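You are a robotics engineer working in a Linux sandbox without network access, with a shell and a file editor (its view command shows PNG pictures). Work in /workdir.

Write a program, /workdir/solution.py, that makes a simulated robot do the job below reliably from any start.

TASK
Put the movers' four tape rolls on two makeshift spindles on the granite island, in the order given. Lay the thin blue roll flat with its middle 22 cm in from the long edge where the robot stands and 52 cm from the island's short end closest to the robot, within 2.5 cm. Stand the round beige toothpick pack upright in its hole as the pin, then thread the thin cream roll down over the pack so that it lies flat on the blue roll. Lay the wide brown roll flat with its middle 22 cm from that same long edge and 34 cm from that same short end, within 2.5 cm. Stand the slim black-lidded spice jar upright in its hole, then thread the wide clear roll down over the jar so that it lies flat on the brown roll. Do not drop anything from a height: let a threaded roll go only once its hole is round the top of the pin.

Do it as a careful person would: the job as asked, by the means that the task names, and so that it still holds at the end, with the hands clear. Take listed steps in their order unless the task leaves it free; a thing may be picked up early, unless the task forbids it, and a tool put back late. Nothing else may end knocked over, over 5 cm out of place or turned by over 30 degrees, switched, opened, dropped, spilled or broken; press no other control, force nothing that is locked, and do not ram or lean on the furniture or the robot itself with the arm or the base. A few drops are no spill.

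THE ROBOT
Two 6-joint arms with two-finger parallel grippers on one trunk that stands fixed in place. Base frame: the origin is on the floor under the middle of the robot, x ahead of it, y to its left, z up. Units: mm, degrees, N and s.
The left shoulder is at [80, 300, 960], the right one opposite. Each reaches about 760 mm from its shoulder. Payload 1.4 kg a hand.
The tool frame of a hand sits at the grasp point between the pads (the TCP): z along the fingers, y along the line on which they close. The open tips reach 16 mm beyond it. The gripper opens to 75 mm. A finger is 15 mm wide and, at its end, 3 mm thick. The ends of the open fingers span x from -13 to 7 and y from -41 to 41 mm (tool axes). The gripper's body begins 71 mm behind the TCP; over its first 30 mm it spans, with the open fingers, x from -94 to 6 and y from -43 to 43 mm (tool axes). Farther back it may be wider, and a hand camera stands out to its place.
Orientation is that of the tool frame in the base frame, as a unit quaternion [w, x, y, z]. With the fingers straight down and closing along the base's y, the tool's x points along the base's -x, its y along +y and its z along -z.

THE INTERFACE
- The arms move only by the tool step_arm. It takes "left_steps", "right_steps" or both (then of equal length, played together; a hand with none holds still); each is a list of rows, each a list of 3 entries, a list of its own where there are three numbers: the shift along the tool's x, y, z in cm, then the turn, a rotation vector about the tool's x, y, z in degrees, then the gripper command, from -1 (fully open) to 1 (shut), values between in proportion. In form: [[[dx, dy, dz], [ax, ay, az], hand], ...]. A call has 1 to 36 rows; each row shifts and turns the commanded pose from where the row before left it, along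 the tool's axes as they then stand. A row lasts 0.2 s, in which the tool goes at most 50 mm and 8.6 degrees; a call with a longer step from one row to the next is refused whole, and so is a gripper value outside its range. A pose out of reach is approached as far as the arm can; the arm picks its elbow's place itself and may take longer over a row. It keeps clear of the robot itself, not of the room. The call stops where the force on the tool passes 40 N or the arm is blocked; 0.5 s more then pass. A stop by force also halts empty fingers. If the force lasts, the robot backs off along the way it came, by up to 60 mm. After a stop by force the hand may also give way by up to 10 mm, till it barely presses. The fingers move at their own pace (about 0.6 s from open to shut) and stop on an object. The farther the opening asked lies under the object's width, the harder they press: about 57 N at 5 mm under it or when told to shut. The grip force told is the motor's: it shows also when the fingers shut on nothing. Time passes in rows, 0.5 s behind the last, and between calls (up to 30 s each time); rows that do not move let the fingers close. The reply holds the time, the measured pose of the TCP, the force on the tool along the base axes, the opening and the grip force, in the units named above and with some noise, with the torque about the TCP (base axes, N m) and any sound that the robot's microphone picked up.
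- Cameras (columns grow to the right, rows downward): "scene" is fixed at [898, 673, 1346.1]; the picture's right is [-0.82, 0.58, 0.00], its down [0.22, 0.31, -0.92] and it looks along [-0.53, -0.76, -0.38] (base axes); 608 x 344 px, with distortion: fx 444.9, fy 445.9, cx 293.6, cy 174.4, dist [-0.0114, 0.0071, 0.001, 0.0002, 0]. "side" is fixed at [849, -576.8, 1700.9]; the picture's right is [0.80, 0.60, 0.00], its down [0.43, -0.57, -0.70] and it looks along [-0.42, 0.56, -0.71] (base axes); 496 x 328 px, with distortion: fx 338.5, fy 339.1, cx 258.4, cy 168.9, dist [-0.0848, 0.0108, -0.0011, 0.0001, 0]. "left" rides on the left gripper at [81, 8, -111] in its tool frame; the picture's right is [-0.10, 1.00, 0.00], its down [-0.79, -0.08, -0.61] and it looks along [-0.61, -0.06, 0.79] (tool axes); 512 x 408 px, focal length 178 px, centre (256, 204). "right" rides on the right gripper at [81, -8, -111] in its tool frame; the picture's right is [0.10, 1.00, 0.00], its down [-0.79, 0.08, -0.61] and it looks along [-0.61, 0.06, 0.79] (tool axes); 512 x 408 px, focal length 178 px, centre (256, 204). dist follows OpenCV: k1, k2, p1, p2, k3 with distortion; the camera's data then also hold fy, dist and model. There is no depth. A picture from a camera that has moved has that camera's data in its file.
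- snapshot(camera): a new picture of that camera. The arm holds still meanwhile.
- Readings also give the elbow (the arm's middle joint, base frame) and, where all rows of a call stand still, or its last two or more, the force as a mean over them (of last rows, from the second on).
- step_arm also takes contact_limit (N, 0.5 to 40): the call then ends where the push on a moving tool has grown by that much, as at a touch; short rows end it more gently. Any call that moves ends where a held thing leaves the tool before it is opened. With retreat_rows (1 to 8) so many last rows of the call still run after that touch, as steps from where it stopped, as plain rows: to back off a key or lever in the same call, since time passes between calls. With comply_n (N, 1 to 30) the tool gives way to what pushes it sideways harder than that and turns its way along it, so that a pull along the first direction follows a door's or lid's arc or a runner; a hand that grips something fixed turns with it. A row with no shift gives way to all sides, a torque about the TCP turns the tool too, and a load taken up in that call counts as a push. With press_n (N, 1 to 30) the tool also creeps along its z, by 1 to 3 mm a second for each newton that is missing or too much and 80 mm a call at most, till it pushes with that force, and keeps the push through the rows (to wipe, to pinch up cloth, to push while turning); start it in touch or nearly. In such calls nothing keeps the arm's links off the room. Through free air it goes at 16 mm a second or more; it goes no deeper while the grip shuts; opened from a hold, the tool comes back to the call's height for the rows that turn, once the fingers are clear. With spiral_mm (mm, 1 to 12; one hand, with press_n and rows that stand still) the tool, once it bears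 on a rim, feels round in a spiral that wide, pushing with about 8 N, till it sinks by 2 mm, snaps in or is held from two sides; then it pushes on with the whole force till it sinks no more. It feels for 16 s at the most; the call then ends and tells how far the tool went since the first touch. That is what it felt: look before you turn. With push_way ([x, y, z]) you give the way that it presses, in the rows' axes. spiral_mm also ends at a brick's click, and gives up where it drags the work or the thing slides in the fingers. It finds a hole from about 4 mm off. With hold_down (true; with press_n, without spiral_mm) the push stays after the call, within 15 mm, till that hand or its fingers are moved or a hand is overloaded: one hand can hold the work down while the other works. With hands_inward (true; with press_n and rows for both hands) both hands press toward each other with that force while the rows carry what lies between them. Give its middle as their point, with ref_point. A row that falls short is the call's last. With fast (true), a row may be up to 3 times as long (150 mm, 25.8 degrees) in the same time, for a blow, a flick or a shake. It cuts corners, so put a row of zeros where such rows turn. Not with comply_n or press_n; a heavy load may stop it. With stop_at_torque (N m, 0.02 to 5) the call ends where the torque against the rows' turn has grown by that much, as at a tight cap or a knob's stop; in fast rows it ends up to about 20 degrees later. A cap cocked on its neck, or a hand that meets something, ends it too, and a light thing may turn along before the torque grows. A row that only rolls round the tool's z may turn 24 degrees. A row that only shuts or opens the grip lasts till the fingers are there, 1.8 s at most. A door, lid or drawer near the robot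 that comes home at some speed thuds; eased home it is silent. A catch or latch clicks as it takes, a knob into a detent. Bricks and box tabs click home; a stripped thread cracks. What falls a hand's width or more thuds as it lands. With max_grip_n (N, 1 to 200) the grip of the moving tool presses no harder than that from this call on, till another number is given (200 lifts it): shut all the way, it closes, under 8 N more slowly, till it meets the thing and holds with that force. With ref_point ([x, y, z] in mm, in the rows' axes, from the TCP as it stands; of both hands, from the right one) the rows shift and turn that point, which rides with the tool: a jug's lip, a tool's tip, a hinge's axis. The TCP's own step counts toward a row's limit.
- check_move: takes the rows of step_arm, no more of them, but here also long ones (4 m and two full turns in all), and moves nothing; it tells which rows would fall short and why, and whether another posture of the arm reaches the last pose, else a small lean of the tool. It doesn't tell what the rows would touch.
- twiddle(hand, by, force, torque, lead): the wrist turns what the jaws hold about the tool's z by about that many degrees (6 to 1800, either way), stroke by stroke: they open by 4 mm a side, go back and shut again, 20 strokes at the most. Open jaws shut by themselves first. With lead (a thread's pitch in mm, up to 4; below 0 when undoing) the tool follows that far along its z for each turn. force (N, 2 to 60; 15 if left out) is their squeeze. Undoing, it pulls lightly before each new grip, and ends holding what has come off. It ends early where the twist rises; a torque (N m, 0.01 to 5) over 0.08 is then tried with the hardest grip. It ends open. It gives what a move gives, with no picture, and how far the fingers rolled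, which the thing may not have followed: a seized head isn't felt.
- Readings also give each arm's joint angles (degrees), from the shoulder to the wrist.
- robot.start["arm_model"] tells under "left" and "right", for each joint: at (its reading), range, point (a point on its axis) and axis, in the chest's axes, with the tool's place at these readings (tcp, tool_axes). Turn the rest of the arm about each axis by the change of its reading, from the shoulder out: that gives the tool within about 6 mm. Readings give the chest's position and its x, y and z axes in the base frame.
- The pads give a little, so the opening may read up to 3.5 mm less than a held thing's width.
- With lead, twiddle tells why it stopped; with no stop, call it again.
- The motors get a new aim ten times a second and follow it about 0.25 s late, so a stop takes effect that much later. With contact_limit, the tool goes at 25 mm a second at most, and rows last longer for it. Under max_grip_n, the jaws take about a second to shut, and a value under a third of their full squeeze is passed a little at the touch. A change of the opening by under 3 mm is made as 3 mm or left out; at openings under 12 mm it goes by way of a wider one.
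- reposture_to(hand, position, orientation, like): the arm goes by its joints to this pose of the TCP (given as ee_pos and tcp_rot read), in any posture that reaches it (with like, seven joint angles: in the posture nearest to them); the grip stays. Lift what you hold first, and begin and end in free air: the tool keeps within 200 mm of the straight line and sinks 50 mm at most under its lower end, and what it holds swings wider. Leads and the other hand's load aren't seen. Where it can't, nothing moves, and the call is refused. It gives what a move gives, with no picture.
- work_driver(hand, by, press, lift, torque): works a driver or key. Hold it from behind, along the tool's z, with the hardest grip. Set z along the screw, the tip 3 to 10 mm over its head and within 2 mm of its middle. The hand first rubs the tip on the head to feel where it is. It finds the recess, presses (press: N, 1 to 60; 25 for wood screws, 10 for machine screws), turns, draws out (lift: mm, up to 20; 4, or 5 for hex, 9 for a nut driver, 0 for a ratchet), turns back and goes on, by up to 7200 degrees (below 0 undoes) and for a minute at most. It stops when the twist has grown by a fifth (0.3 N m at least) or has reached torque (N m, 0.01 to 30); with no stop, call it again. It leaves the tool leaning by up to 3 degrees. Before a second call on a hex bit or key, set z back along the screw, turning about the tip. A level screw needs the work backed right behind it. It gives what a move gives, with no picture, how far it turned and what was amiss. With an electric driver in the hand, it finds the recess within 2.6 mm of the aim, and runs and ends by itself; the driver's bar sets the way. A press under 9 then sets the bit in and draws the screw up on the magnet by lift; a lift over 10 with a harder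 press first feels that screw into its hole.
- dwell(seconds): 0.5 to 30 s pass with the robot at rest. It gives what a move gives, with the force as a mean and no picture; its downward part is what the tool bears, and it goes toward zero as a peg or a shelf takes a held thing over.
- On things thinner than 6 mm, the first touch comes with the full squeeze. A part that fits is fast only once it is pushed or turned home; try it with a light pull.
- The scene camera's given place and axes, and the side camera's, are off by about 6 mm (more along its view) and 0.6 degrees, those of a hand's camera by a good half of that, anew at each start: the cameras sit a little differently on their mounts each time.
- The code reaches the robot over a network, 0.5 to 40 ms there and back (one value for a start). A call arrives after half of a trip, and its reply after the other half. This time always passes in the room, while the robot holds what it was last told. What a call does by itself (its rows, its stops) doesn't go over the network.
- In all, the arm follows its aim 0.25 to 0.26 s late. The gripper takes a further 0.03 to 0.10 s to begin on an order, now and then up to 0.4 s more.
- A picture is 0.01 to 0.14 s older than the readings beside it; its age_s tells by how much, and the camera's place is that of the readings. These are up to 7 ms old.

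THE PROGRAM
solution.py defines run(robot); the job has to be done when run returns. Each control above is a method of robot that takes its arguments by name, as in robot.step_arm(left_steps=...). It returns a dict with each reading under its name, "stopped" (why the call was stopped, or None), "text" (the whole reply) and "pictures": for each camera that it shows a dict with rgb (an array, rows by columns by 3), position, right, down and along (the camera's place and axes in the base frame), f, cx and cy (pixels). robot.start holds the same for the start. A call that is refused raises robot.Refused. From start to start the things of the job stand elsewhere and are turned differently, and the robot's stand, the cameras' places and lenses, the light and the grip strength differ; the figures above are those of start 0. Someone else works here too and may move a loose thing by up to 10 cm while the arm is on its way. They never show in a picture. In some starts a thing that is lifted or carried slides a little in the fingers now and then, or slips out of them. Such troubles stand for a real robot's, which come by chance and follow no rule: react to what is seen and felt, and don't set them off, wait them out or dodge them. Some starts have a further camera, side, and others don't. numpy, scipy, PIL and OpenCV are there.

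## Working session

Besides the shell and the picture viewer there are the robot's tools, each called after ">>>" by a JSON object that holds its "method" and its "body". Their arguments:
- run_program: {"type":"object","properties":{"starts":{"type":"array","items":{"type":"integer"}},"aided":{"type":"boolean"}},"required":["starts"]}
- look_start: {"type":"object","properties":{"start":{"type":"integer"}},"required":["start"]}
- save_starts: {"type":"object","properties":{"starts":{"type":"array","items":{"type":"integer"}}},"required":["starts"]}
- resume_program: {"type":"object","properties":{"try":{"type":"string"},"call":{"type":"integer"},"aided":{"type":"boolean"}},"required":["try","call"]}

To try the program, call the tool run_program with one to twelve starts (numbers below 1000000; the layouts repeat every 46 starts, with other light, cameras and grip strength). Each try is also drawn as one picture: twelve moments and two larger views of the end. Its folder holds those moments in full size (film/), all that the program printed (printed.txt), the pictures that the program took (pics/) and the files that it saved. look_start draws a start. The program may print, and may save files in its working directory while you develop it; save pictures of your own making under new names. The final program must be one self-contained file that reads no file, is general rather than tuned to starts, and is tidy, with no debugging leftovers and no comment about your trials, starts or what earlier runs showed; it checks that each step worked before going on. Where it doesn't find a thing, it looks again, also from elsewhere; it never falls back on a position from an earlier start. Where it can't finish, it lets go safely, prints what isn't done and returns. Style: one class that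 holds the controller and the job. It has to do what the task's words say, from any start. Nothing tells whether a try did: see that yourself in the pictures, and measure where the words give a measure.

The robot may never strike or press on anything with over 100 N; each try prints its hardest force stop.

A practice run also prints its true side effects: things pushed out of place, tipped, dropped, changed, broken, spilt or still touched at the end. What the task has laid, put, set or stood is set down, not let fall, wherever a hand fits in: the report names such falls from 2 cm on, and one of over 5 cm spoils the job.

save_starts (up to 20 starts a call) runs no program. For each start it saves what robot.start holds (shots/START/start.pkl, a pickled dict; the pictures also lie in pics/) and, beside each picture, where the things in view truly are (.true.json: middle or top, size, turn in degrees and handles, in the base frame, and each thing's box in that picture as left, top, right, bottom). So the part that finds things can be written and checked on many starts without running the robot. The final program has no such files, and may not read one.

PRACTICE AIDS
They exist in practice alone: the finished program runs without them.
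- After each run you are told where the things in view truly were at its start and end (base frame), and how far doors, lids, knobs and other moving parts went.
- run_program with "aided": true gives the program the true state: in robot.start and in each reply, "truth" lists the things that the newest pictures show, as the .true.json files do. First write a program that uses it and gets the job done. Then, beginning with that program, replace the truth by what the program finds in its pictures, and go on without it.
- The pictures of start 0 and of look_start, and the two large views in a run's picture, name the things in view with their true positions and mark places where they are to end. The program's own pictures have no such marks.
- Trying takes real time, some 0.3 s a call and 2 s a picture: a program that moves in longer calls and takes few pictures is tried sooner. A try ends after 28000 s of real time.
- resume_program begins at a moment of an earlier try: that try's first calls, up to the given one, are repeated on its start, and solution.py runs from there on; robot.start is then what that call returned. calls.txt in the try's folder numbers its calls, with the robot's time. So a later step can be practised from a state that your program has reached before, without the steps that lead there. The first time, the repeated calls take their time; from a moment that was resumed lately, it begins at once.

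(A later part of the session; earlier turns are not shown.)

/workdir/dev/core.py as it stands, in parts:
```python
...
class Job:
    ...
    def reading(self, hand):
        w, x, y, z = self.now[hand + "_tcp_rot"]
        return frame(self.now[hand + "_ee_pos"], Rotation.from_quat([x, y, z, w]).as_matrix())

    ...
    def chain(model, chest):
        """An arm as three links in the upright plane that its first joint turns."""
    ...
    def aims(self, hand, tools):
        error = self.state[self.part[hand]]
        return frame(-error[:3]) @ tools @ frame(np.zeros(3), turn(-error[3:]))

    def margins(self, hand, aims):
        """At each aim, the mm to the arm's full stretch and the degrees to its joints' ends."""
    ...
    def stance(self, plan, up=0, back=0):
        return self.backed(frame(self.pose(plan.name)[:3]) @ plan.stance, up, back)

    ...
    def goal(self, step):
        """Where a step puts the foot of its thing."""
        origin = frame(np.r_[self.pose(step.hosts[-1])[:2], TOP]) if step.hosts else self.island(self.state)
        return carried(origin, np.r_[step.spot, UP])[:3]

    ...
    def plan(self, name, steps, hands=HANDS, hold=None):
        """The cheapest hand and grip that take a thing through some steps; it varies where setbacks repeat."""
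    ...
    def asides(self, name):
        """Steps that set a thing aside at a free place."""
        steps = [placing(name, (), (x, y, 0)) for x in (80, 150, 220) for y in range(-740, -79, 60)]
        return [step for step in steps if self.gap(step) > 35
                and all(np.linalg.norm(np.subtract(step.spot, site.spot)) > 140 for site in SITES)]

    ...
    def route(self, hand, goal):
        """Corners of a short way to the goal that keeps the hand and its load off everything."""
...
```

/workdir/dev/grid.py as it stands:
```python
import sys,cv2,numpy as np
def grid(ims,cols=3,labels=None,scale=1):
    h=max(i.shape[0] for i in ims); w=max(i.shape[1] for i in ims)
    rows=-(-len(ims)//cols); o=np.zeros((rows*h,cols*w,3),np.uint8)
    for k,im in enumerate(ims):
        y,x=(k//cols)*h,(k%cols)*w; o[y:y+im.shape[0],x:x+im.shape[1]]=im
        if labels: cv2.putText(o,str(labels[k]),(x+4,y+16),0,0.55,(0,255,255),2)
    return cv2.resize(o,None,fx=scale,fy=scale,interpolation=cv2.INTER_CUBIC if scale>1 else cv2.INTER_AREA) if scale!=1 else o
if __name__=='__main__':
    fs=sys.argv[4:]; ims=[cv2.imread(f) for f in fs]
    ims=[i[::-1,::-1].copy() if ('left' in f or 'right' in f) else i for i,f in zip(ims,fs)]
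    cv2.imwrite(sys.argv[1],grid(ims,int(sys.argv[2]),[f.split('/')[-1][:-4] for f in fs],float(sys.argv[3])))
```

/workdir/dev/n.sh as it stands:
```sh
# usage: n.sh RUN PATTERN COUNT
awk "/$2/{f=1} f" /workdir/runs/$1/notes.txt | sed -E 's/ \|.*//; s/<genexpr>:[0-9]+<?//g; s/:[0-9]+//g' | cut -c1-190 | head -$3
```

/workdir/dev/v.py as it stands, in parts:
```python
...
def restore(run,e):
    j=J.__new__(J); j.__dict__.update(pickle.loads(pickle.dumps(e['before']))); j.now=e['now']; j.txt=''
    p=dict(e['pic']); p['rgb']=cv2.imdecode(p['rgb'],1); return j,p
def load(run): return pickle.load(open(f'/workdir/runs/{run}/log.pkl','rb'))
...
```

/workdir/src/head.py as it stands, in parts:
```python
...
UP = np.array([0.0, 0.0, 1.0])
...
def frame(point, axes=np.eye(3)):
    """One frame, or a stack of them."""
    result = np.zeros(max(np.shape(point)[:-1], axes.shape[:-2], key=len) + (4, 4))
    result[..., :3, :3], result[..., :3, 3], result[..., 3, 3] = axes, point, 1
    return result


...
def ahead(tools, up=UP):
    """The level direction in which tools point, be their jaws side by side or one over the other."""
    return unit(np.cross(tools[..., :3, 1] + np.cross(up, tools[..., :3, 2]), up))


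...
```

```bash
cd /workdir; tail -10 runs/042_start38/moves.txt | cut -c1-150; cd dev; OMP_NUM_THREADS=1 python - <<'E'
from v import *
L=load('042_start38'); j,p=restore('',L[74]); j.state=L[74]['after']
print(j.arms['left'].chain.limits)
st=pickle.load(open('../shots/38/start.pkl','rb')); print(st['arm_model']['left']['range'])
aside=min(j.asides('clear'),key=lambda a:np.linalg.norm(j.goal(a)[:2]-[467,288]))
pl=j.plan('clear',[aside],['left'],'wall'); print(pl.cost,np.degrees(np.arccos(-pl.stance[2,2])),ahead(pl.stance))
for off in ((75,50),(35,0),(47,0),(0,0)):
    t=j.stance(pl,*off); print(off,t[:3,3],j.margins('left',j.aims('left',t)))
print(j.margins('left',j.reading('left')),j.now['left_joint angles'])
for c in j.route('left',j.stance(pl,35,0)): print(c[:3,3],j.margins('left',frame(12*UP)@j.aims('left',c)))
E
sh n.sh 042_start38 'PICK pack right cost 157' 16
```

```text
449 499.2 left aim [ 663.9   26.5 1115.1] at [ 666.1   25.9 1107.2] [24.2, 35.6, 0.0, 75.0, -22.1, 89.5, -0.2] [7.7, -2.6, 0.6] 64.6
450 499.9 left aim [ 663.9   26.5 1115.1] at [ 666.2   26.  1107. ] [24.2, 35.6, 0.0, 75.0, -22.1, 89.5, -0.2] [5.8, -3.1, 1.7] 64.6
452 505.0 left aim [ 394.2  170.2 1114.1] at [ 394.   168.6 1113.3] [20.4, 16.6, 0.0, 53.7, 86.9, 85.9, -6.8] [-3.1, 0.8, -4.1] 45.6
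453 505.7 left aim [ 394.2  170.2 1114.1] at [ 394.   168.6 1113.4] [20.4, 16.6, 0.0, 53.7, 86.9, 85.9, -6.8] [-4.0, -0.2, -4.1] 45.6
455 506.8 left aim [ 396.   169.4 1119. ] at [ 395.8  167.8 1118.3] [20.4, 16.6, 0.0, 52.6, 86.9, 85.8, -6.9] [0.6, 0.0, 0.7] 45.6
456 507.6 left aim [ 397.   169.  1120.9] at [ 396.8  167.4 1120.2] [20.4, 16.7, 0.0, 52.2, 86.8, 85.9, -6.9] [5.0, -2.7, 5.5] 45.6
457 508.3 left aim [ 397.   169.4 1120.7] at [ 396.8  167.8 1120. ] [20.3, 16.7, 0.0, 52.2, 86.9, 85.8, -6.9] [-2.1, 1.5, -3.8] 45.6
458 509.1 left aim [ 396.9  169.2 1120.9] at [ 396.7  167.6 1120.2] [20.4, 16.7, 0.0, 52.2, 86.9, 85.8, -6.9] [3.7, -1.8, 3.4] 45.6
459 509.8 left aim [ 396.9  169.2 1120.8] at [ 396.7  167.6 1120.1] [20.4, 16.7, 0.0, 52.2, 86.9, 85.8, -6.9] [-1.5, 0.6, -2.2] 45.6
460 510.5 left aim [ 396.5  169.6 1121.8] at [ 396.3  168.  1121.1] [20.3, 16.5, 0.0, 52.2, 86.9, 85.8, -6.9] [6.2, -3.1, 6.1] 45.6
[[-88. 118.]
 [  2. 175.]
 [-88.  88.]]
[[-148.0, 173.0], [-88.0, 118.0], [0.0, 0.0], [2.0, 175.0], [-88.0, 88.0], [2.0, 178.0], [-118.0, 118.0]]
4.0 20.000000000000046 [ 0.9 -0.5  0. ]
(75, 50) [ 388.5  175.2 1083. ] (np.float64(60.78859574386536), np.float64(10.979995356458403))
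(35, 0) [ 432.6  151.6 1043. ] (np.float64(57.87491165519282), np.float64(18.302837156565303))
(47, 0) [ 432.6  151.6 1055. ] (np.float64(49.388520068840194), np.float64(15.066979823219569))
(0, 0) [ 432.6  151.6 1008. ] (np.float64(81.6796333626499), np.float64(27.041617394907256))
(np.float64(31.095468464883254), np.float64(1.1476335284311006)) [20.4, 16.6, 0.0, 53.7, 86.9, 85.9, -6.8]
[ 395.9  171.9 1113.6] (np.float64(21.352578431023744), np.float64(-3.21134592047153))
[ 432.6  151.6 1043. ] (np.float64(49.388520068840194), np.float64(15.066979823219569))
[ 432.6  151.6 1043. ] (np.float64(49.388520068840194), np.float64(15.066979823219569))
PICK pack right cost 157 tilt 76 off [ 0.   0.  66.7] at [ 795.3 -232.2  914.1] to [602.7 -91.  914. ] body aside False t=75.2 call 72
  resync
  #15 look right pick H[-5.7 -2.5 18.2 -0.7 -3.6  0.4] pack[ 5.5 -1.6  0.6]t0 clear[-11.5 -27.    0. ]t0
  steer 7 miss[-0.3 -0.2 -2.6] ang 0.8 lag[ 0.5  0.6 10.7] F[-2.5, -0.4, -2.0] w74.5
  #16 look right pick H[-6.9 -1.2 18.  -1.1 -3.5  0.7] pack[ 4.9 -2.1  0.6]t0 clear[-10.9 -26.9   0. ]t0
  steer 6 miss[-14.7   0.6   8.3] ang 1.7 lag[  0.1  -5.9 -20.4] F[-2.5, 0.6, 4.0] w74.5
  #17 look right close_in H[-12.1  -1.   17.3  -1.   -3.6   0.7] pack[ 5.  -2.3  0.6]t0 clear[-10.6 -26.9   0. ]t0
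  steer 0 miss[-20.    1.    7.6] ang 1.8 lag[  0.1  -5.9 -20.4] F[-3.2, 0.4, 3.6] w74.5
  #18 look right close_in H[-12.6  -0.9  17.3  -1.   -3.7   0.8] pack[ 5.  -2.3  0.6]t0 clear[-10.6 -26.9   0. ]t0
  steer 0 miss[-20.5   1.1   7.6] ang 1.9 lag[  0.1  -5.9 -20.4] F[-2.2, 1.3, 4.4] w74.5
  #19 look right close_in H[-12.7  -1.   17.2  -1.   -3.8   0.7] pack[ 5.1 -2.3  0.6]t0 clear[-10.6 -26.9   0. ]t0
  steer 0 miss[-20.7   1.1   7.5] ang 2.0 lag[  0.1  -5.9 -20.4] F[-2.2, 0.3, 3.2] w74.5
  #20 look right close_in H[-14.1  -1.1  16.1  -1.   -3.9   0.7] pack[ 5.1 -2.3  0.6]t0 clear[-10.6 -26.9   0. ]t0
  #21 look right close_in H[-24.3  -2.4  15.   -1.   -3.9   0.7] pack[ 5.2 -2.2  0.6]t0 clear[-10.7 -26.9   0. ]t0
Setback: the fingers do not get round the pack
  steer 7 miss[-34.4  -2.2   0. ] ang 0.7 lag[-2.3 -0.3 14.3] F[1.4, -0.2, -1.8] w74.5
```

```bash
cd /workdir; cp -r src dev/src_042; wc -l src/*; cat src/build.sh; cat src/move.py
```

```text
    2 src/build.sh
  228 src/head.py
   28 src/init.py
  267 src/job.py
  206 src/know.py
  106 src/move.py
  240 src/plan.py
  230 src/see.py
 1307 total
cd /workdir/src; cat head.py init.py see.py know.py plan.py move.py job.py > ../dev/core.py
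cat ../dev/core.py ../dev/harness.py > ../solution.py

    # ---- Moving

    def move(self, hand, aims=(), pace=30, rest=0, **options):
        """Commands the hand through the aims; raises RuntimeError if it is stopped or loses its load."""
        arm, path = self.arms[hand], [self.arms[hand].aim]
        for aim in aims:
            path += list(between(path[-1], aim, pace))
        path = np.array(path + path[-1:] * rest)
        rows = [[(step[:3, 3] / 10).tolist(), twist(step[:3, :3]).tolist(), float(1 - arm.jaws / 37.5)]
                for step in np.linalg.inv(path[:-1]) @ path[1:]]
        lag = np.clip((arm.aim - self.reading(hand))[:3, 3], -20, 45)
        arm.aim, arm.parked = path[-1], arm.parked and not len(aims)
        for first in range(0, len(rows), 36):
            self.now = self.robot.step_arm(**{hand + "_steps": rows[first:first + 36]}, **options)
            short = re.findall(r"short by ([\d.]+) mm and ([\d.]+) degrees", self.now["text"])
            stuck = any(float(mm) > 2 or float(degrees) > 6 for mm, degrees in short)
            trouble = self.now["stopped"] or (stuck and f"the {hand} arm cannot get there")
            if trouble or short:
                tool, arm.astray = self.reading(hand), True
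                arm.aim = frame(tool[:3, 3] + lag if trouble else arm.aim[:3, 3], tool[:3, :3])
            for name in list(self.held):
                if self.now[self.held[name] + "_grip_width"] < 6:
                    self.lose(name)
                    trouble = f"the {name} has slipped out of the fingers"
            if trouble:
                raise RuntimeError(trouble)

    def lose(self, name):
        foot = self.pose(name)[:3]
        del self.held[name]
        self.stand(name, np.r_[foot[:2], TOP], 20)
        self.unsure.add(name)

    def come_to_rest(self, hand):
        """A joint that sticks may break free late, so this waits till the readings stand still."""
        for _ in range(4):
            before = self.reading(hand)
            self.move(hand, rest=1)
            if abs(self.reading(hand) - before).max() < 1.5:
                break

    def set_jaws(self, hand, width, **options):
        self.arms[hand].jaws = min(width, 75)
        self.move(hand, rest=3, **options)

    def reachable(self, hand, aim, point=np.zeros(3), spare=SPARE):
        """The nearest aim that leaves the elbow a little bent: drawn back, or tilted up about a point of the load."""
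        backs, tilts = np.reshape(np.mgrid[0:60, 0:13 if point.any() else 1], (2, -1, 1))
        tilted = aim @ frame(point, turn(tilts * (np.cross(ahead(aim), UP) @ aim[:3, :3]))) @ frame(-point)
        aims = frame(-backs * self.outward(hand, aim[:3, 3])) @ tilted
        return aims[np.argmin((backs + 1.5 * tilts)[:, 0] + 100 * np.maximum(spare - self.margins(hand, aims)[0], 0))]

    def travel(self, hand, goal):
        """Goes round the things to a goal in free air; there it sets the aim anew if a stop has blurred it."""
        arm = self.arms[hand]
        sag = np.clip(arm.aim[2, 3] - self.reading(hand)[2, 3], 12, 50)
        aims = [self.reachable(hand, frame(sag * UP) @ self.aims(hand, tool)) for tool in self.route(hand, goal)]
        self.move(hand, aims, 20 if self.held else 30)
        if arm.astray:
            quaternion = np.roll(Rotation.from_matrix(arm.aim[:3, :3]).as_quat(), 1).tolist()
            with contextlib.suppress(self.robot.Refused):
                self.now = self.robot.reposture_to(hand=hand, position=arm.aim[:3, 3].tolist(), orientation=quaternion,
                                                   like=self.now[hand + "_joint angles"])
                arm.astray = False

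    def steer(self, hand, goal, point=np.zeros(3), stride=14):
        """Leads a point of the tool straight to where the goal has it, making up for sag and friction.

        Upright corrections are halved where the arm overshoots, and grow where it sticks.
        """
        arm, where = self.arms[hand], lambda tool: tool[:3, :3] @ point + tool[:3, 3]
        start, end = where(self.tool(hand)), where(goal)
        count, gain, last = 1 + int(np.linalg.norm(end - start) / stride), 0.7, 0
        for index in range(count + 6):
            tool, lag = self.tool(hand), (arm.aim - self.reading(hand))[:3, 3]
            miss = start + (end - start) * min(index / count, 1) - where(tool)
            bearing = lag[2] < -20
            level = abs(miss[2]) < 2 or (bearing and miss[2] < 0)
            if index >= count and not level:
                gain = gain / 2 if miss[2] * last < 0 else min(1.5 * gain, 1.1) if abs(miss[2] - last) < 1 else gain
            shift = miss * [1, 1, 0 if level else gain] + (end - start) / count * (index < count)
            shift, last = unit(shift) * min(np.linalg.norm(shift), 1.5 * stride), miss[2]
            swing = twist(goal[:3, :3] @ tool[:3, :3].T)
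            swing *= 0.7 * (np.linalg.norm(swing) > 1.5)
            aim = frame(where(arm.aim) + shift, turn(swing)) @ frame(-where(arm.aim)) @ arm.aim
            aim = self.reachable(hand, aim, point)
            arrived = index >= count and level and np.linalg.norm(where(aim) - where(arm.aim)) < 1.6
            strained = np.linalg.norm(lag * [1, 1, 0.6]) > 40 and shift @ lag > 0
            if arrived or strained or (bearing and end[2] < start[2] - 2):
                break
            self.move(hand, [aim], 10, rest=1)

    def rise(self, hand, height):
        self.steer(hand, self.backed(self.tool(hand), height), stride=25)

    def go_to_lookout(self, hand, index=0):
        place, heading, tilt = LOOKOUTS[index]
        if index or not self.arms[hand].parked:
            self.travel(hand, frame(np.multiply(place, [1, HANDS[hand], 1]), facing(HANDS[hand] * heading, tilt)))
            self.arms[hand].parked = index == 0

    def park(self, but=None):
        for hand in HANDS:
            if hand != but:
                self.go_to_lookout(hand)
```

```bash
cd /workdir; cat src/head.py src/init.py; cat src/plan.py
```

```text
"""Threads four tape rolls on two makeshift spindles on the granite island.

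Things are round, so a pose is six numbers: the middle of the foot and the axis. One Kalman filter holds
these poses, the island's corner and the error of every camera. Units are mm and degrees.
"""
import contextlib
import itertools
import re
from types import SimpleNamespace as Record

import cv2
import numpy as np
from scipy.linalg import block_diag
from scipy.spatial import KDTree
from scipy.spatial.transform import Rotation

TOP, SLAB = 914.0, 30.0
UP = np.array([0.0, 0.0, 1.0])
HANDS = {"left": 1, "right": -1}
HAND_ERROR = np.array([5, 5, 7, 3, 3, 3.0])
HAND_DRIFT = np.array([1.8, 1.8, 1.8, 0.4, 0.4, 0.4])
CAMERA_ERROR = np.array([6, 6, 6, 0.5, 0.5, 0.5])

# The island's edges: a point counted from the corner, and the direction with the top on its right.
EDGES = {"long edge": ((0, -450, 0), (0, 1, 0)), "short end": ((240, 0, 0), (1, 0, 0))}

# Mean and spread of log brightness, warmth, tint and upright stripes, with the granite's colour as zero.
PAINTS = {
    "granite": ((0, 0, 0, -0.45), (0.11, 0.04, 0.012, 0.45)),
    "shade": ((-0.3, 0.02, 0.015, -0.4), (0.2, 0.06, 0.025, 0.55)),
    "glare": ((0.3, -0.11, -0.01, -0.3), (0.16, 0.06, 0.016, 0.6)),
    "blue": ((-0.65, -0.56, -0.12, -0.4), (0.25, 0.1, 0.07, 0.8)),
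    "blue top": ((-0.15, -0.52, -0.09, -0.4), (0.2, 0.14, 0.08, 0.9)),
    "cream": ((0, -0.045, -0.029, -0.5), (0.17, 0.026, 0.009, 0.6)),
    "cream top": ((0.4, -0.085, -0.043, -0.5), (0.11, 0.03, 0.014, 0.9)),
    "brown": ((-0.77, 0.45, 0.01, -0.2), (0.21, 0.085, 0.025, 0.8)),
    "brown top": ((-0.28, 0.3, 0.025, -0.6), (0.2, 0.13, 0.028, 0.8)),
    "clear": ((-0.38, 0.36, -0.122, -0.3), (0.27, 0.06, 0.025, 0.8)),
    "clear top": ((0.1, 0.24, -0.12, -0.6), (0.18, 0.09, 0.035, 0.9)),
    "card": ((-0.55, 0.165, -0.01, -0.6), (0.22, 0.04, 0.018, 0.7)),
    "card top": ((0.07, 0.14, -0.045, -0.6), (0.15, 0.08, 0.03, 1.0)),
    "sticks": ((-0.02, -0.012, -0.002, 0.7), (0.22, 0.028, 0.014, 0.55)),
    "stick tips": ((0.45, -0.09, -0.03, -0.2), (0.07, 0.028, 0.024, 0.6)),
    "label": ((0.05, -0.13, -0.005, -0.1), (0.26, 0.04, 0.02, 0.8)),
    "spice": ((-1.05, 0.13, 0.6, -0.3), (0.42, 0.1, 0.17, 0.9)),
    "lid": ((-1.45, -0.14, 0.02, -0.4), (0.5, 0.07, 0.055, 1.0)),
    "lid top": ((-0.6, -0.21, -0.005, -0.6), (0.2, 0.05, 0.025, 0.8)),
}
UNGLARED = np.float32([-0.05, 0.026, 0])
PAINT = {name: index for index, name in enumerate(PAINTS)}
TELLING = np.array([0.4 if name.startswith(("card", "label", "lid")) else 1 for name in PAINTS] + [0, 0])
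STONE, NOTHING = len(PAINTS), len(PAINTS) + 1


def thing(*tubes):
    """A thing made of tubes: outer radius, inner radius, bottom, top, paint of the wall, paint of the top."""
    return Record(tubes=[(*tube[:4], PAINT[tube[4]], PAINT[tube[5]]) for tube in tubes],
                  radius=tubes[0][0], hole=tubes[-1][1], height=tubes[-1][3])


def roll(paint, radius, height):
    top = paint + " top"
    return thing((radius, 44, 1.4, height - 1.4, paint, top), (44, 41, 0, height, top, top),
                 (41, 38, 0, height, "card", "card top"))


THINGS = {
    "blue": roll("blue", 50, 24),
    "brown": roll("brown", 54, 48),
    "clear": roll("clear", 54, 48),
    "jar": thing((22, 0, 3, 13, "spice", "spice"), (22, 0, 13, 71, "label", "spice"),
                 (22, 0, 71, 76, "spice", "spice"), (19.6, 0, 76, 86.5, "spice", "spice"),
                 (19.5, 0, 86.5, 99.3, "lid", "lid top")),
    "cream": roll("cream", 50, 24),
    "pack": thing((30.7, 0, 1.5, 67, "sticks", "stick tips")),
}


def placing(name, hosts, spot, rise=20, fall=0, drag=0, pitch=0, task=None):
    """A step that puts a thing at a spot, counted from under its last host or else from the island's corner.

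    Tipped forward by `pitch`, the thing clears what is there at `rise` over the spot, is lowered to `fall` over it,
    and is drawn back by `drag`.
    """
    return Record(name=name, hosts=hosts, spot=spot, level=spot[2], rise=rise, fall=fall, drag=drag, pitch=pitch,
                  task=task)


STEPS = {step.name: step for step in (
    placing("blue", (), (220, -520, 0), task="lay the blue roll in its place"),
    placing("pack", ("blue",), (0, 0, 0), 38, task="stand the toothpick pack in the blue roll"),
    placing("cream", ("blue", "pack"), (0, 0, 24), 55, 15, task="thread the cream roll over the pack"),
    placing("brown", (), (220, -340, 0), task="lay the brown roll in its place"),
    placing("jar", ("brown",), (0, 0, 0), 62, task="stand the spice jar in the brown roll"),
    placing("clear", ("brown", "jar"), (0, 0, 48), 65, task="thread the clear roll over the jar"))}
SITES = STEPS["blue"], STEPS["brown"]
PINS = {"blue": "pack", "brown": "jar"}

# A roll is held by its wall and a pin by its body. A roll that overhangs another can be held by its faces, as a
# hook for a pin that is out of reach. Per hold: the jaws' openings for taking and for putting, how much they open
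# to let go, and the way in and out as offsets (up, back).
HOLDS = {
    "wall": Record(taking=46, putting=24, loose=14, far=(75, 50), near=(35, 0), out=(40, 0)),
    "body": Record(taking=75, putting=75, loose=25, far=(70, 110), near=(15, 55), out=(40, 0)),
    "faces": Record(taking=75, putting=48, loose=30, far=(40, 90), near=(0, 45), out=(0, 50)),
}

# One finger's outline as the hand camera sees it, in tool axes with y counted from the pad.
FINGER = np.array([(-53, 0, -55), (-8, 0, 14.4), (7.5, 0, 16), (6, 2.4, 16), (5.3, 7.6, -10.6), (6.5, 24.4, -53.6),
                   (8, 24, -66), (-60, 24, -70)])

# Balls round the hand (x, y, z, radius in tool axes): one finger, counted from its pad, and the rest.
FINGER_BALLS = np.array([(-1, 2, 11, 6), (-3, 3, -2, 10), (-8, 6, -20, 15), (-16, 12, -40, 22), (-16, 14, -62, 24),
                         (-55, 10, -62, 24)])
HAND_BALLS = np.array([(-20, 22, -88, 30), (-20, -22, -88, 30), (-68, 22, -88, 30), (-68, -22, -88, 30),
                       (-44, 0, -130, 35), (-44, 0, -170, 42), (-44, 0, -240, 45),
                       (20, 4, -122, 10), (45, 6, -122, 10), (65, 7, -122, 10), (88, 8, -120, 17)])
HEADINGS = np.arange(-50, 51, 10)
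IMPOSSIBLE = 1000
FAR = 715  # Up to this far from its first joint, an arm takes a pin with ease.
SPARE = 7  # Nearer than this to its full stretch, the soft arm cannot be steered.

# Where the left hand waits and where else it looks from: place, heading and tilt. The right one mirrors it.
LOOKOUTS = [((330, 400, 1075), -15, 31), ((420, 170, 1110), -15, 35), ((360, 600, 1080), 5, 38)]


def unit(vectors):
    return vectors / (np.linalg.norm(vectors, axis=-1, keepdims=True) + 1e-12)


def turn(rotation_vector):
    return Rotation.from_rotvec(rotation_vector, degrees=True).as_matrix()


def twist(axes):
    return Rotation.from_matrix(axes).as_rotvec(degrees=True)


def frame(point, axes=np.eye(3)):
    """One frame, or a stack of them."""
    result = np.zeros(max(np.shape(point)[:-1], axes.shape[:-2], key=len) + (4, 4))
    result[..., :3, :3], result[..., :3, 3], result[..., 3, 3] = axes, point, 1
    return result


def facing(heading, tilt):
    """The tool's axes with the fingers tilted from straight down toward a heading."""
    return turn([0, 0, heading]) @ turn([0, 180 - tilt, 0])


def ahead(tools, up=UP):
    """The level direction in which tools point, be their jaws side by side or one over the other."""
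    return unit(np.cross(tools[..., :3, 1] + np.cross(up, tools[..., :3, 2]), up))


def between(start, end, pace):
    """Frames that lead evenly from one to the other, without the first."""
    shift, swing = end[:3, 3] - start[:3, 3], twist(start[:3, :3].T @ end[:3, :3])
    count = 1 + int(max(np.linalg.norm(shift) / pace, np.linalg.norm(swing) / 7))
    shares = np.arange(1, count + 1)[:, None] / count
    return frame(start[:3, 3] + shares * shift, start[:3, :3] @ turn(shares * swing))


def carried(by, pose):
    """A thing's pose, given in the frame `by`, in that frame's parent."""
    return np.r_[by[:3, :3] @ pose[:3] + by[:3, 3], by[:3, :3] @ pose[3:]]


def cheapest(plans):
    return min(plans, key=lambda plan: plan.cost)


def blur(image, sigma):
    return cv2.GaussianBlur(image, (0, 0), sigma)


def project(view, points):
    depth = points[..., 2:]
    return np.where(depth > 5, points[..., :2] / np.maximum(depth, 5) * view.focal + view.centre, -99)


def cells(view, points):
    """Row and column of the pixels that show the points; those outside land on the unusable border."""
    scale = view.focal / np.maximum(points[..., 2], 0.01)
    return tuple(np.clip(points[..., i] * scale + float(view.centre[i] + 0.5), 0, size - 1).astype(np.int32)
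                 for i, size in zip((1, 0), view.usable.shape))


def sample(image, pixels):
    return cv2.remap(image, pixels.astype(np.float32), None, cv2.INTER_LINEAR, borderMode=cv2.BORDER_REPLICATE)


def cast(name, pose, rays):
    """How far along each ray from the camera it meets the thing, and the paint there."""
    foot, axis, shape = pose[:3], unit(pose[3:]), THINGS[name]
    depth, paint = np.full(len(rays), np.inf), np.full(len(rays), NOTHING)
    middle = foot + axis * shape.height / 2
    if middle @ middle - np.max(unit(rays) @ middle, initial=0) ** 2 > shape.radius ** 2 + shape.height ** 2 / 4:
        return depth, paint
    eye_height, rise = -foot @ axis, rays @ axis + 1e-9
    eye, flat = -foot - eye_height * axis, rays - rise[:, None] * axis
    a, b = (flat ** 2).sum(1) + 1e-9, flat @ eye

    def within(radius):
        root = np.sqrt(np.maximum(b * b - a * (eye @ eye - radius ** 2), 0))
        return (-b - root) / a, (-b + root) / a

    for outer, inner, bottom, top, wall, face in shape.tubes:
        ends = (bottom - eye_height) / rise, (top - eye_height) / rise
        enter, leave = within(outer)
        enter, leave = np.maximum(enter, np.minimum(*ends)), np.minimum(leave, np.maximum(*ends))
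        hole = within(inner)
        enter = np.where((enter > hole[0]) & (enter < hole[1]), hole[1], enter)
        hit = (enter > 0) & (enter < leave) & (enter < depth)
        depth[hit], paint[hit] = enter[hit], np.where(enter == ends[1], face, wall)[hit]
    return depth, paint


def climb(score, start, spread, rounds, rng):
    """Cross-entropy search for the best score; `score` gets the present guess and the tries round it."""
    best, scatter = start, 2 * spread
    for _ in range(rounds):
        tries = best + rng.standard_normal((240, len(start))) @ np.linalg.cholesky(scatter).T
        surprise = ((tries - start) * np.linalg.solve(spread, (tries - start).T).T).sum(1)
        elite = tries[np.argsort(0.004 * surprise - score(best, tries))[:14]]
        best, scatter = elite.mean(0), 1.5 * np.cov(elite.T) + 0.1 * scatter
    return best


class Job:
    def __init__(self, robot):
        self.robot, self.now, self.rng = robot, robot.start, np.random.default_rng(0)
        pictures = robot.start["pictures"]
        self.fixed = [camera for camera in pictures if camera not in HANDS]
        self.part = {name: 6 * i + np.arange(6) for i, name in enumerate([*THINGS, *HANDS, *self.fixed])}
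        size = 6 * len(self.part) + 3
        self.part.update({name: [size - 1 - i] for i, name in enumerate([*EDGES, "yaw"])})
        self.state, self.doubt = np.zeros(size), np.zeros((size, size))
        self.found, self.unsure, self.setbacks = set(), set(THINGS), []
        self.held, self.granite, self.arms = {}, {}, {}
        self.assume("long edge", 300, 300)
        self.assume("short end", 250, 300)
        self.assume("yaw", 0, 0.5)
        for camera in self.fixed:
            self.assume(camera, 0, CAMERA_ERROR)
        for hand in HANDS:
            self.assume(hand, 0, HAND_ERROR)
            tool = self.reading(hand)
            self.arms[hand] = Record(
                chain=self.chain(robot.start["arm_model"][hand], robot.start["chest position"]),
                mount=np.linalg.inv(tool) @ self.camera_frame(pictures[hand]), mount_error=np.zeros(3),
                seen_at=tool, spin=0, aim=tool, jaws=75, hold=None, parked=False, astray=False)

    def reading(self, hand):
        w, x, y, z = self.now[hand + "_tcp_rot"]
        return frame(self.now[hand + "_ee_pos"], Rotation.from_quat([x, y, z, w]).as_matrix())

    # ---- Planning; `tools` are true frames of a hand, `aims` are frames as its motors read them

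    @staticmethod
    def chain(model, chest):
        """An arm as three links in the upright plane that its first joint turns."""
        points, axes, joints = np.add(model["point"], chest), np.array(model["axis"]), [1, 3, 4]
        wrist = points[6] + axes[6] * ((points[5] - points[6]) @ axes[6])
        flat = [complex((point - points[0]) @ np.cross(axes[1], UP), point[2]) for point in (*points[joints], wrist)]
        return Record(base=points[0], shoulder=flat[0], links=np.diff(flat), at=np.array(model["at"])[joints],
                      limits=np.array(model["range"])[joints],
                      wrist=model["tool_axes"] @ (wrist - chest - model["tcp"]))

    def outward(self, hand, points):
        return unit((points - self.arms[hand].chain.base) * [1, 1, 0])

    def aims(self, hand, tools):
        error = self.state[self.part[hand]]
        return frame(-error[:3]) @ tools @ frame(np.zeros(3), turn(-error[3:]))

    def margins(self, hand, aims):
        """At each aim, the mm to the arm's full stretch and the degrees to its joints' ends."""
        chain = self.arms[hand].chain
        wrist = aims[..., :3, 3] + aims[..., :3, :3] @ chain.wrist
        outward, lengths = self.outward(hand, wrist), abs(chain.links)
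        x, y, z, place = ((v * outward).sum(-1) + 1j * v[..., 2]
                          for v in (*np.moveaxis(aims[..., :3, :3], -1, 0), wrist - chain.base * [1, 1, 0]))
        span = place - lengths[2] * z / abs(z) - chain.shoulder
        cosine = (lengths[0] ** 2 + abs(span) ** 2 - lengths[1] ** 2) / (2 * lengths[0] * abs(span))
        upper = lengths[0] * np.exp(1j * (np.angle(span) + np.arccos(np.clip(cosine, -1, 1))))
        joints = chain.at - np.diff(np.angle(np.stack([upper, span - upper, z], -1) / chain.links, True), prepend=0)
        bend, spin = np.arccos(np.minimum(abs(z), 1)), np.arctan2((y / z).imag, -(x / z).imag)
        degrees = np.minimum(np.minimum(joints - chain.limits[:, 0], chain.limits[:, 1] - joints).min(-1),
                             np.minimum(85 - np.degrees(bend), 115 - abs(np.degrees(spin))))
        return lengths[:2].sum() - abs(span), degrees

    def reach(self, hand, tools):
        """About how many mm the arm has to spare."""
        stretch, degrees = self.margins(hand, self.aims(hand, tools))
        return np.minimum(stretch, np.where(degrees < 0, 15, 3) * degrees)

    @staticmethod
    def balls(hand, jaws):
        finger = FINGER_BALLS + [0, jaws / 2, 0, 0]
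        return np.vstack([finger, finger * [1, -1, 1, 1], HAND_BALLS * [1, HANDS[hand], 1, 1]])

    def body(self, name):
        """The frame of a held thing's foot in tool axes."""
        foot, axis = np.split(self.state[self.part[name]], 2)
        axis = unit(axis)
        front = ahead(np.eye(3), axis)
        return frame(foot, np.array([front, np.cross(axis, front), axis]).T)

    def grip(self, name, pitch=0):
        """The tool's frame counted from the foot of the thing that it holds, if that is upright or tipped forward."""
        return frame(np.zeros(3), turn([0, pitch, 0])) @ np.linalg.inv(self.body(name))

    def load(self, name):
        """Balls along the rims of a held thing, in tool axes."""
        shape, body, ring = THINGS[name], self.body(name), turn(np.arange(0, 360, 30)[:, None] * UP)[:, :, 0]
        rims = np.vstack([(shape.radius - 8) * ring + height * UP for height in (10, shape.height - 10)])
        return np.c_[rims @ body[:3, :3].T + body[:3, 3], np.full(len(rims), 10)]

    def room(self, tools, balls, ignored):
        """How far the balls stay from the top and from the things on it."""
        points = (tools[..., :3, :3] @ balls[:, :3].T).swapaxes(-1, -2) + tools[..., None, :3, 3]
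        gaps = points[..., 2] - TOP + 10
        for name in self.found & set(THINGS) - set(self.held) - set(ignored):
            offsets = points - self.pose(name)[:3]
            beside = np.hypot(offsets[..., 0], offsets[..., 1]) - THINGS[name].radius
            above = offsets[..., 2] - THINGS[name].height
            gaps = np.minimum(gaps, np.where(np.minimum(beside, above) > 0, np.hypot(beside, above),
                                             np.maximum(beside, above)))
        return (gaps - balls[:, 3]).min(-1)

    @staticmethod
    def grips(hand, name, hold):
        """Ways to take a thing, as tool frames counted from its foot, and their costs.

        The higher the grip, the flatter the hand can lie without its camera meeting the top, and the farther
        it reaches.
        """
        shape, ways = THINGS[name], []
        if hold == "wall":
            for tilt, side in itertools.product(range(20, 57, 3), (1, -1)):
                axes, depth = facing(0, tilt), 12 + shape.height / 8
                tip = [0.35 * depth * np.tan(np.radians(tilt)), side * ((shape.radius + shape.hole) / 2 - 1.5),
                       shape.height - depth]
                ways.append((frame(tip - axes @ [3, 0, 16], axes), 0.2 * tilt))
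        elif hold == "body":
            for tilt in range(28, 93, 2):
                axes = facing(0, tilt)
                tip, deep = -axes[2] @ [7, 0, 16], 14 if name == "pack" else 6 - 10 * axes[2, 2]
                ways += [(frame((shape.height - depth) * UP, axes), 0.2 * tilt + extra)
                         for depth, extra in ((deep, 0), (11 - tip, 20), (7 - tip, 45))]
        else:
            axes = facing(0, 82) @ turn(90 * HANDS[hand] * UP)
            ways.append((frame([15 - shape.radius, 0, shape.height / 2] - axes @ [0, 0, 16], axes), 0.0))
        return map(np.array, zip(*ways))

    @staticmethod
    def backed(tools, up, back=0):
        """Tools raised, and drawn back against their heading."""
        return frame(up * UP - back * ahead(tools)) @ tools

    def stance(self, plan, up=0, back=0):
        return self.backed(frame(self.pose(plan.name)[:3]) @ plan.stance, up, back)

    def stances(self, hand, name, hold, grips, step=None):
        """For each grip the heading's turn and the cost of taking the thing, or of putting it where a step says."""
        foot = self.goal(step) if step else self.pose(name)[:3]
        outward, ignored = self.outward(hand, foot), [name, *(step.hosts if step and hold == "wall" else ())]
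        turns = turn((np.degrees(np.arctan2(outward[1], outward[0])) + HEADINGS)[:, None] * UP)
        if step:
            jaws, way = HOLDS[hold].putting, {(step.rise + 5, 0), (step.fall, 0), (step.fall, step.drag)}
        else:
            jaws, way = HOLDS[hold].taking, {HOLDS[hold].near, (0, 0)}
        path = np.stack([self.backed(frame(foot, turns)[:, None] @ grips, *offset) for offset in way])
        reach, room = self.reach(hand, path).min(0), self.room(path, self.balls(hand, jaws), ignored).min(0)
        held = name in self.held
        barred = (reach < (-30 if held or hold == "body" else -10)) | (room < (-2 if held else 3))
        cost = (0.05 * abs(HEADINGS[:, None]) + 0.04 * np.maximum(25 - reach, 0) ** 2 + 4 * np.maximum(-reach, 0)
                + 0.04 * np.maximum(25 - room, 0) ** 2 + IMPOSSIBLE * barred)
        return turns[cost.argmin(0)], cost.min(0) + IMPOSSIBLE * bool(step and self.gap(step) < 8)

    def goal(self, step):
        """Where a step puts the foot of its thing."""
        origin = frame(np.r_[self.pose(step.hosts[-1])[:2], TOP]) if step.hosts else self.island(self.state)
        return carried(origin, np.r_[step.spot, UP])[:3]

    def gap(self, step):
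        """How far from the others a step puts its thing."""
        foot, others = self.goal(step), self.found & set(THINGS) - {step.name, *step.hosts}
        return min((np.hypot(*(self.pose(other)[:2] - foot[:2])) - THINGS[other].radius for other in others),
                   default=np.inf) - THINGS[step.name].radius

    def plan(self, name, steps, hands=HANDS, hold=None):
        """The cheapest hand and grip that take a thing through some steps; it varies where setbacks repeat."""
        plans, own = [], [setback for setback in self.setbacks if name in setback]
        repeats = len(own) - len(set(own))
        hold = hold or ("wall" if THINGS[name].hole else "body")
        leftward = self.pose(name)[1] - np.mean([self.goal(site)[1] for site in SITES])
        for hand in hands:
            grips, own_costs = self.grips(hand, name, hold)
            turns, costs = self.stances(hand, name, hold, grips)
            costs += own_costs + sum(self.stances(hand, name, hold, grips, step)[1] for step in steps)
            costs += 4 * (grips[:, 1, 3] * leftward > 44 * 200)
            costs += self.rng.uniform(0, 12 * min(repeats, 2), len(costs))
            best = costs.argmin()
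            plans.append(Record(name=name, hand=hand, hold=hold, steps=steps, cost=costs[best],
                                stance=frame(np.zeros(3), turns[best]) @ grips[best]))
        return cheapest(plans)

    def cost_after(self, step, sequel):
        """What the plan that `sequel` gives would cost once a step is made."""
        part, kept = self.part[step.name], self.pose(step.name)
        self.state[part] = np.r_[self.goal(step), UP]
        cost = sequel().cost
        self.state[part] = kept
        return cost

    def preparing(self, step, sequel):
        """The plan for a step that only prepares another, with the cost of both."""
        plan = self.plan(step.name, [step])
        if plan.cost < IMPOSSIBLE:
            plan.cost += 15 + self.cost_after(step, sequel)
        return plan

    def asides(self, name):
        """Steps that set a thing aside at a free place."""
        steps = [placing(name, (), (x, y, 0)) for x in (80, 150, 220) for y in range(-740, -79, 60)]
        return [step for step in steps if self.gap(step) > 35
                and all(np.linalg.norm(np.subtract(step.spot, site.spot)) > 140 for site in SITES)]

    def unblocking(self, step, sequel):
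        """The plan that `sequel` gives or, if that is costly, one that sets this step's thing or a later one aside."""
        best = sequel()
        for name in list(STEPS)[list(STEPS).index(step.name):]:
            for aside in self.asides(name) if best.cost > 50 else ():
                best = cheapest([best, self.preparing(aside, sequel)])
        return best

    def direct(self, step):
        return self.unblocking(step, lambda: self.plan(step.name, [step]))

    def distance(self, name, hand):
        return np.hypot(*(self.pose(name)[:3] - self.arms[hand].chain.base)[:2])

    def perch(self, hand):
        """The step that lays the clear roll on the brown one, with an overhang toward an arm."""
        return placing("clear", ("brown",), 48 * UP - 24 * self.outward(hand, self.pose("brown")[:3]), fall=2)

    def hooking(self, pin, hand):
        """The plan that hooks a pin with the clear roll, or that first lays the roll ready for it."""
        noose = placing("clear", (pin,), 26 * UP - 4 * self.outward(hand, self.pose(pin)[:3]), THINGS[pin].height - 8,
                        drag=self.distance(pin, hand) - FAR + 31, pitch=8)
        hook = lambda: self.plan("clear", [noose, self.perch(hand)], [hand], "faces")
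        return cheapest([hook(), self.preparing(self.perch(hand), hook)])

    def fetching(self, site, pin):
        """The next carry toward bringing a far pin nearer, by the fingertips or a hook; None if that does not pay."""
        misses = 150 * sum(pin in setback and "fingers" in setback for setback in self.setbacks)
        usual = self.cost_after(site, lambda: self.direct(STEPS[pin])) + misses
        if usual < 80:
            return None
        pinch = self.unblocking(site, lambda: self.plan(pin, []))
        hook = self.unblocking(site, lambda: cheapest(self.hooking(pin, hand) for hand in HANDS))
        pinch.cost, hook.cost = pinch.cost + 20 + misses, hook.cost + 170
        return cheapest([pinch, hook]) if min(pinch.cost, hook.cost) < usual else None

    def choose(self, step):
        """The next carry toward a step. A pin that stands too far off is fetched before its roll bars the way."""
        best = self.direct(step)
        for site, pin in PINS.items():
            if step.name in (site, pin) and min(self.distance(pin, hand) for hand in HANDS) > FAR:
                best = self.fetching(STEPS[site], pin) or best
        if best.cost >= IMPOSSIBLE:
            self.unsure.add(step.name)
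            raise RuntimeError(f"the {step.name} is out of reach or hemmed in")
        return best

    def route(self, hand, goal):
        """Corners of a short way to the goal that keeps the hand and its load off everything."""
        start, balls = self.tool(hand), self.balls(hand, self.now[hand + "_grip_width"])
        balls = np.vstack([balls, *(self.load(name) for name in self.held if self.held[name] == hand)])
        ends = np.array([start, goal])
        at_ends = np.minimum(self.room(ends, balls, ()), 25)
        offsets = (0, 0), (30, 0), (60, 0), (100, 0), (30, 30), (60, 40), (100, 60), (60, 90), (110, 110), (150, 150)
        raised = [[frame(up * UP - back * self.outward(hand, end[:3, 3])) @ end for up, back in offsets]
                  for end in ends]

        def cost(corners):
            path = np.concatenate([between(*leg, 15) for leg in itertools.pairwise([start, *corners])])
            from_ends = np.linalg.norm(path[:, None, :3, 3] - ends[:, :3, 3], axis=2)
            wanted = np.minimum((at_ends + 0.4 * from_ends).min(1), 30)
            return (np.linalg.norm(np.diff(path[:, :3, 3], axis=0, prepend=ends[:1, :3, 3]), axis=1).sum()
                    + 60 * np.maximum(wanted - self.room(path, balls, ()), 0).max()
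                    + 500 * np.maximum(1 - self.reach(hand, self.backed(path, 20)), 0).max())

        return min(((*pair, goal) for pair in itertools.product(*raised)), key=cost)
```

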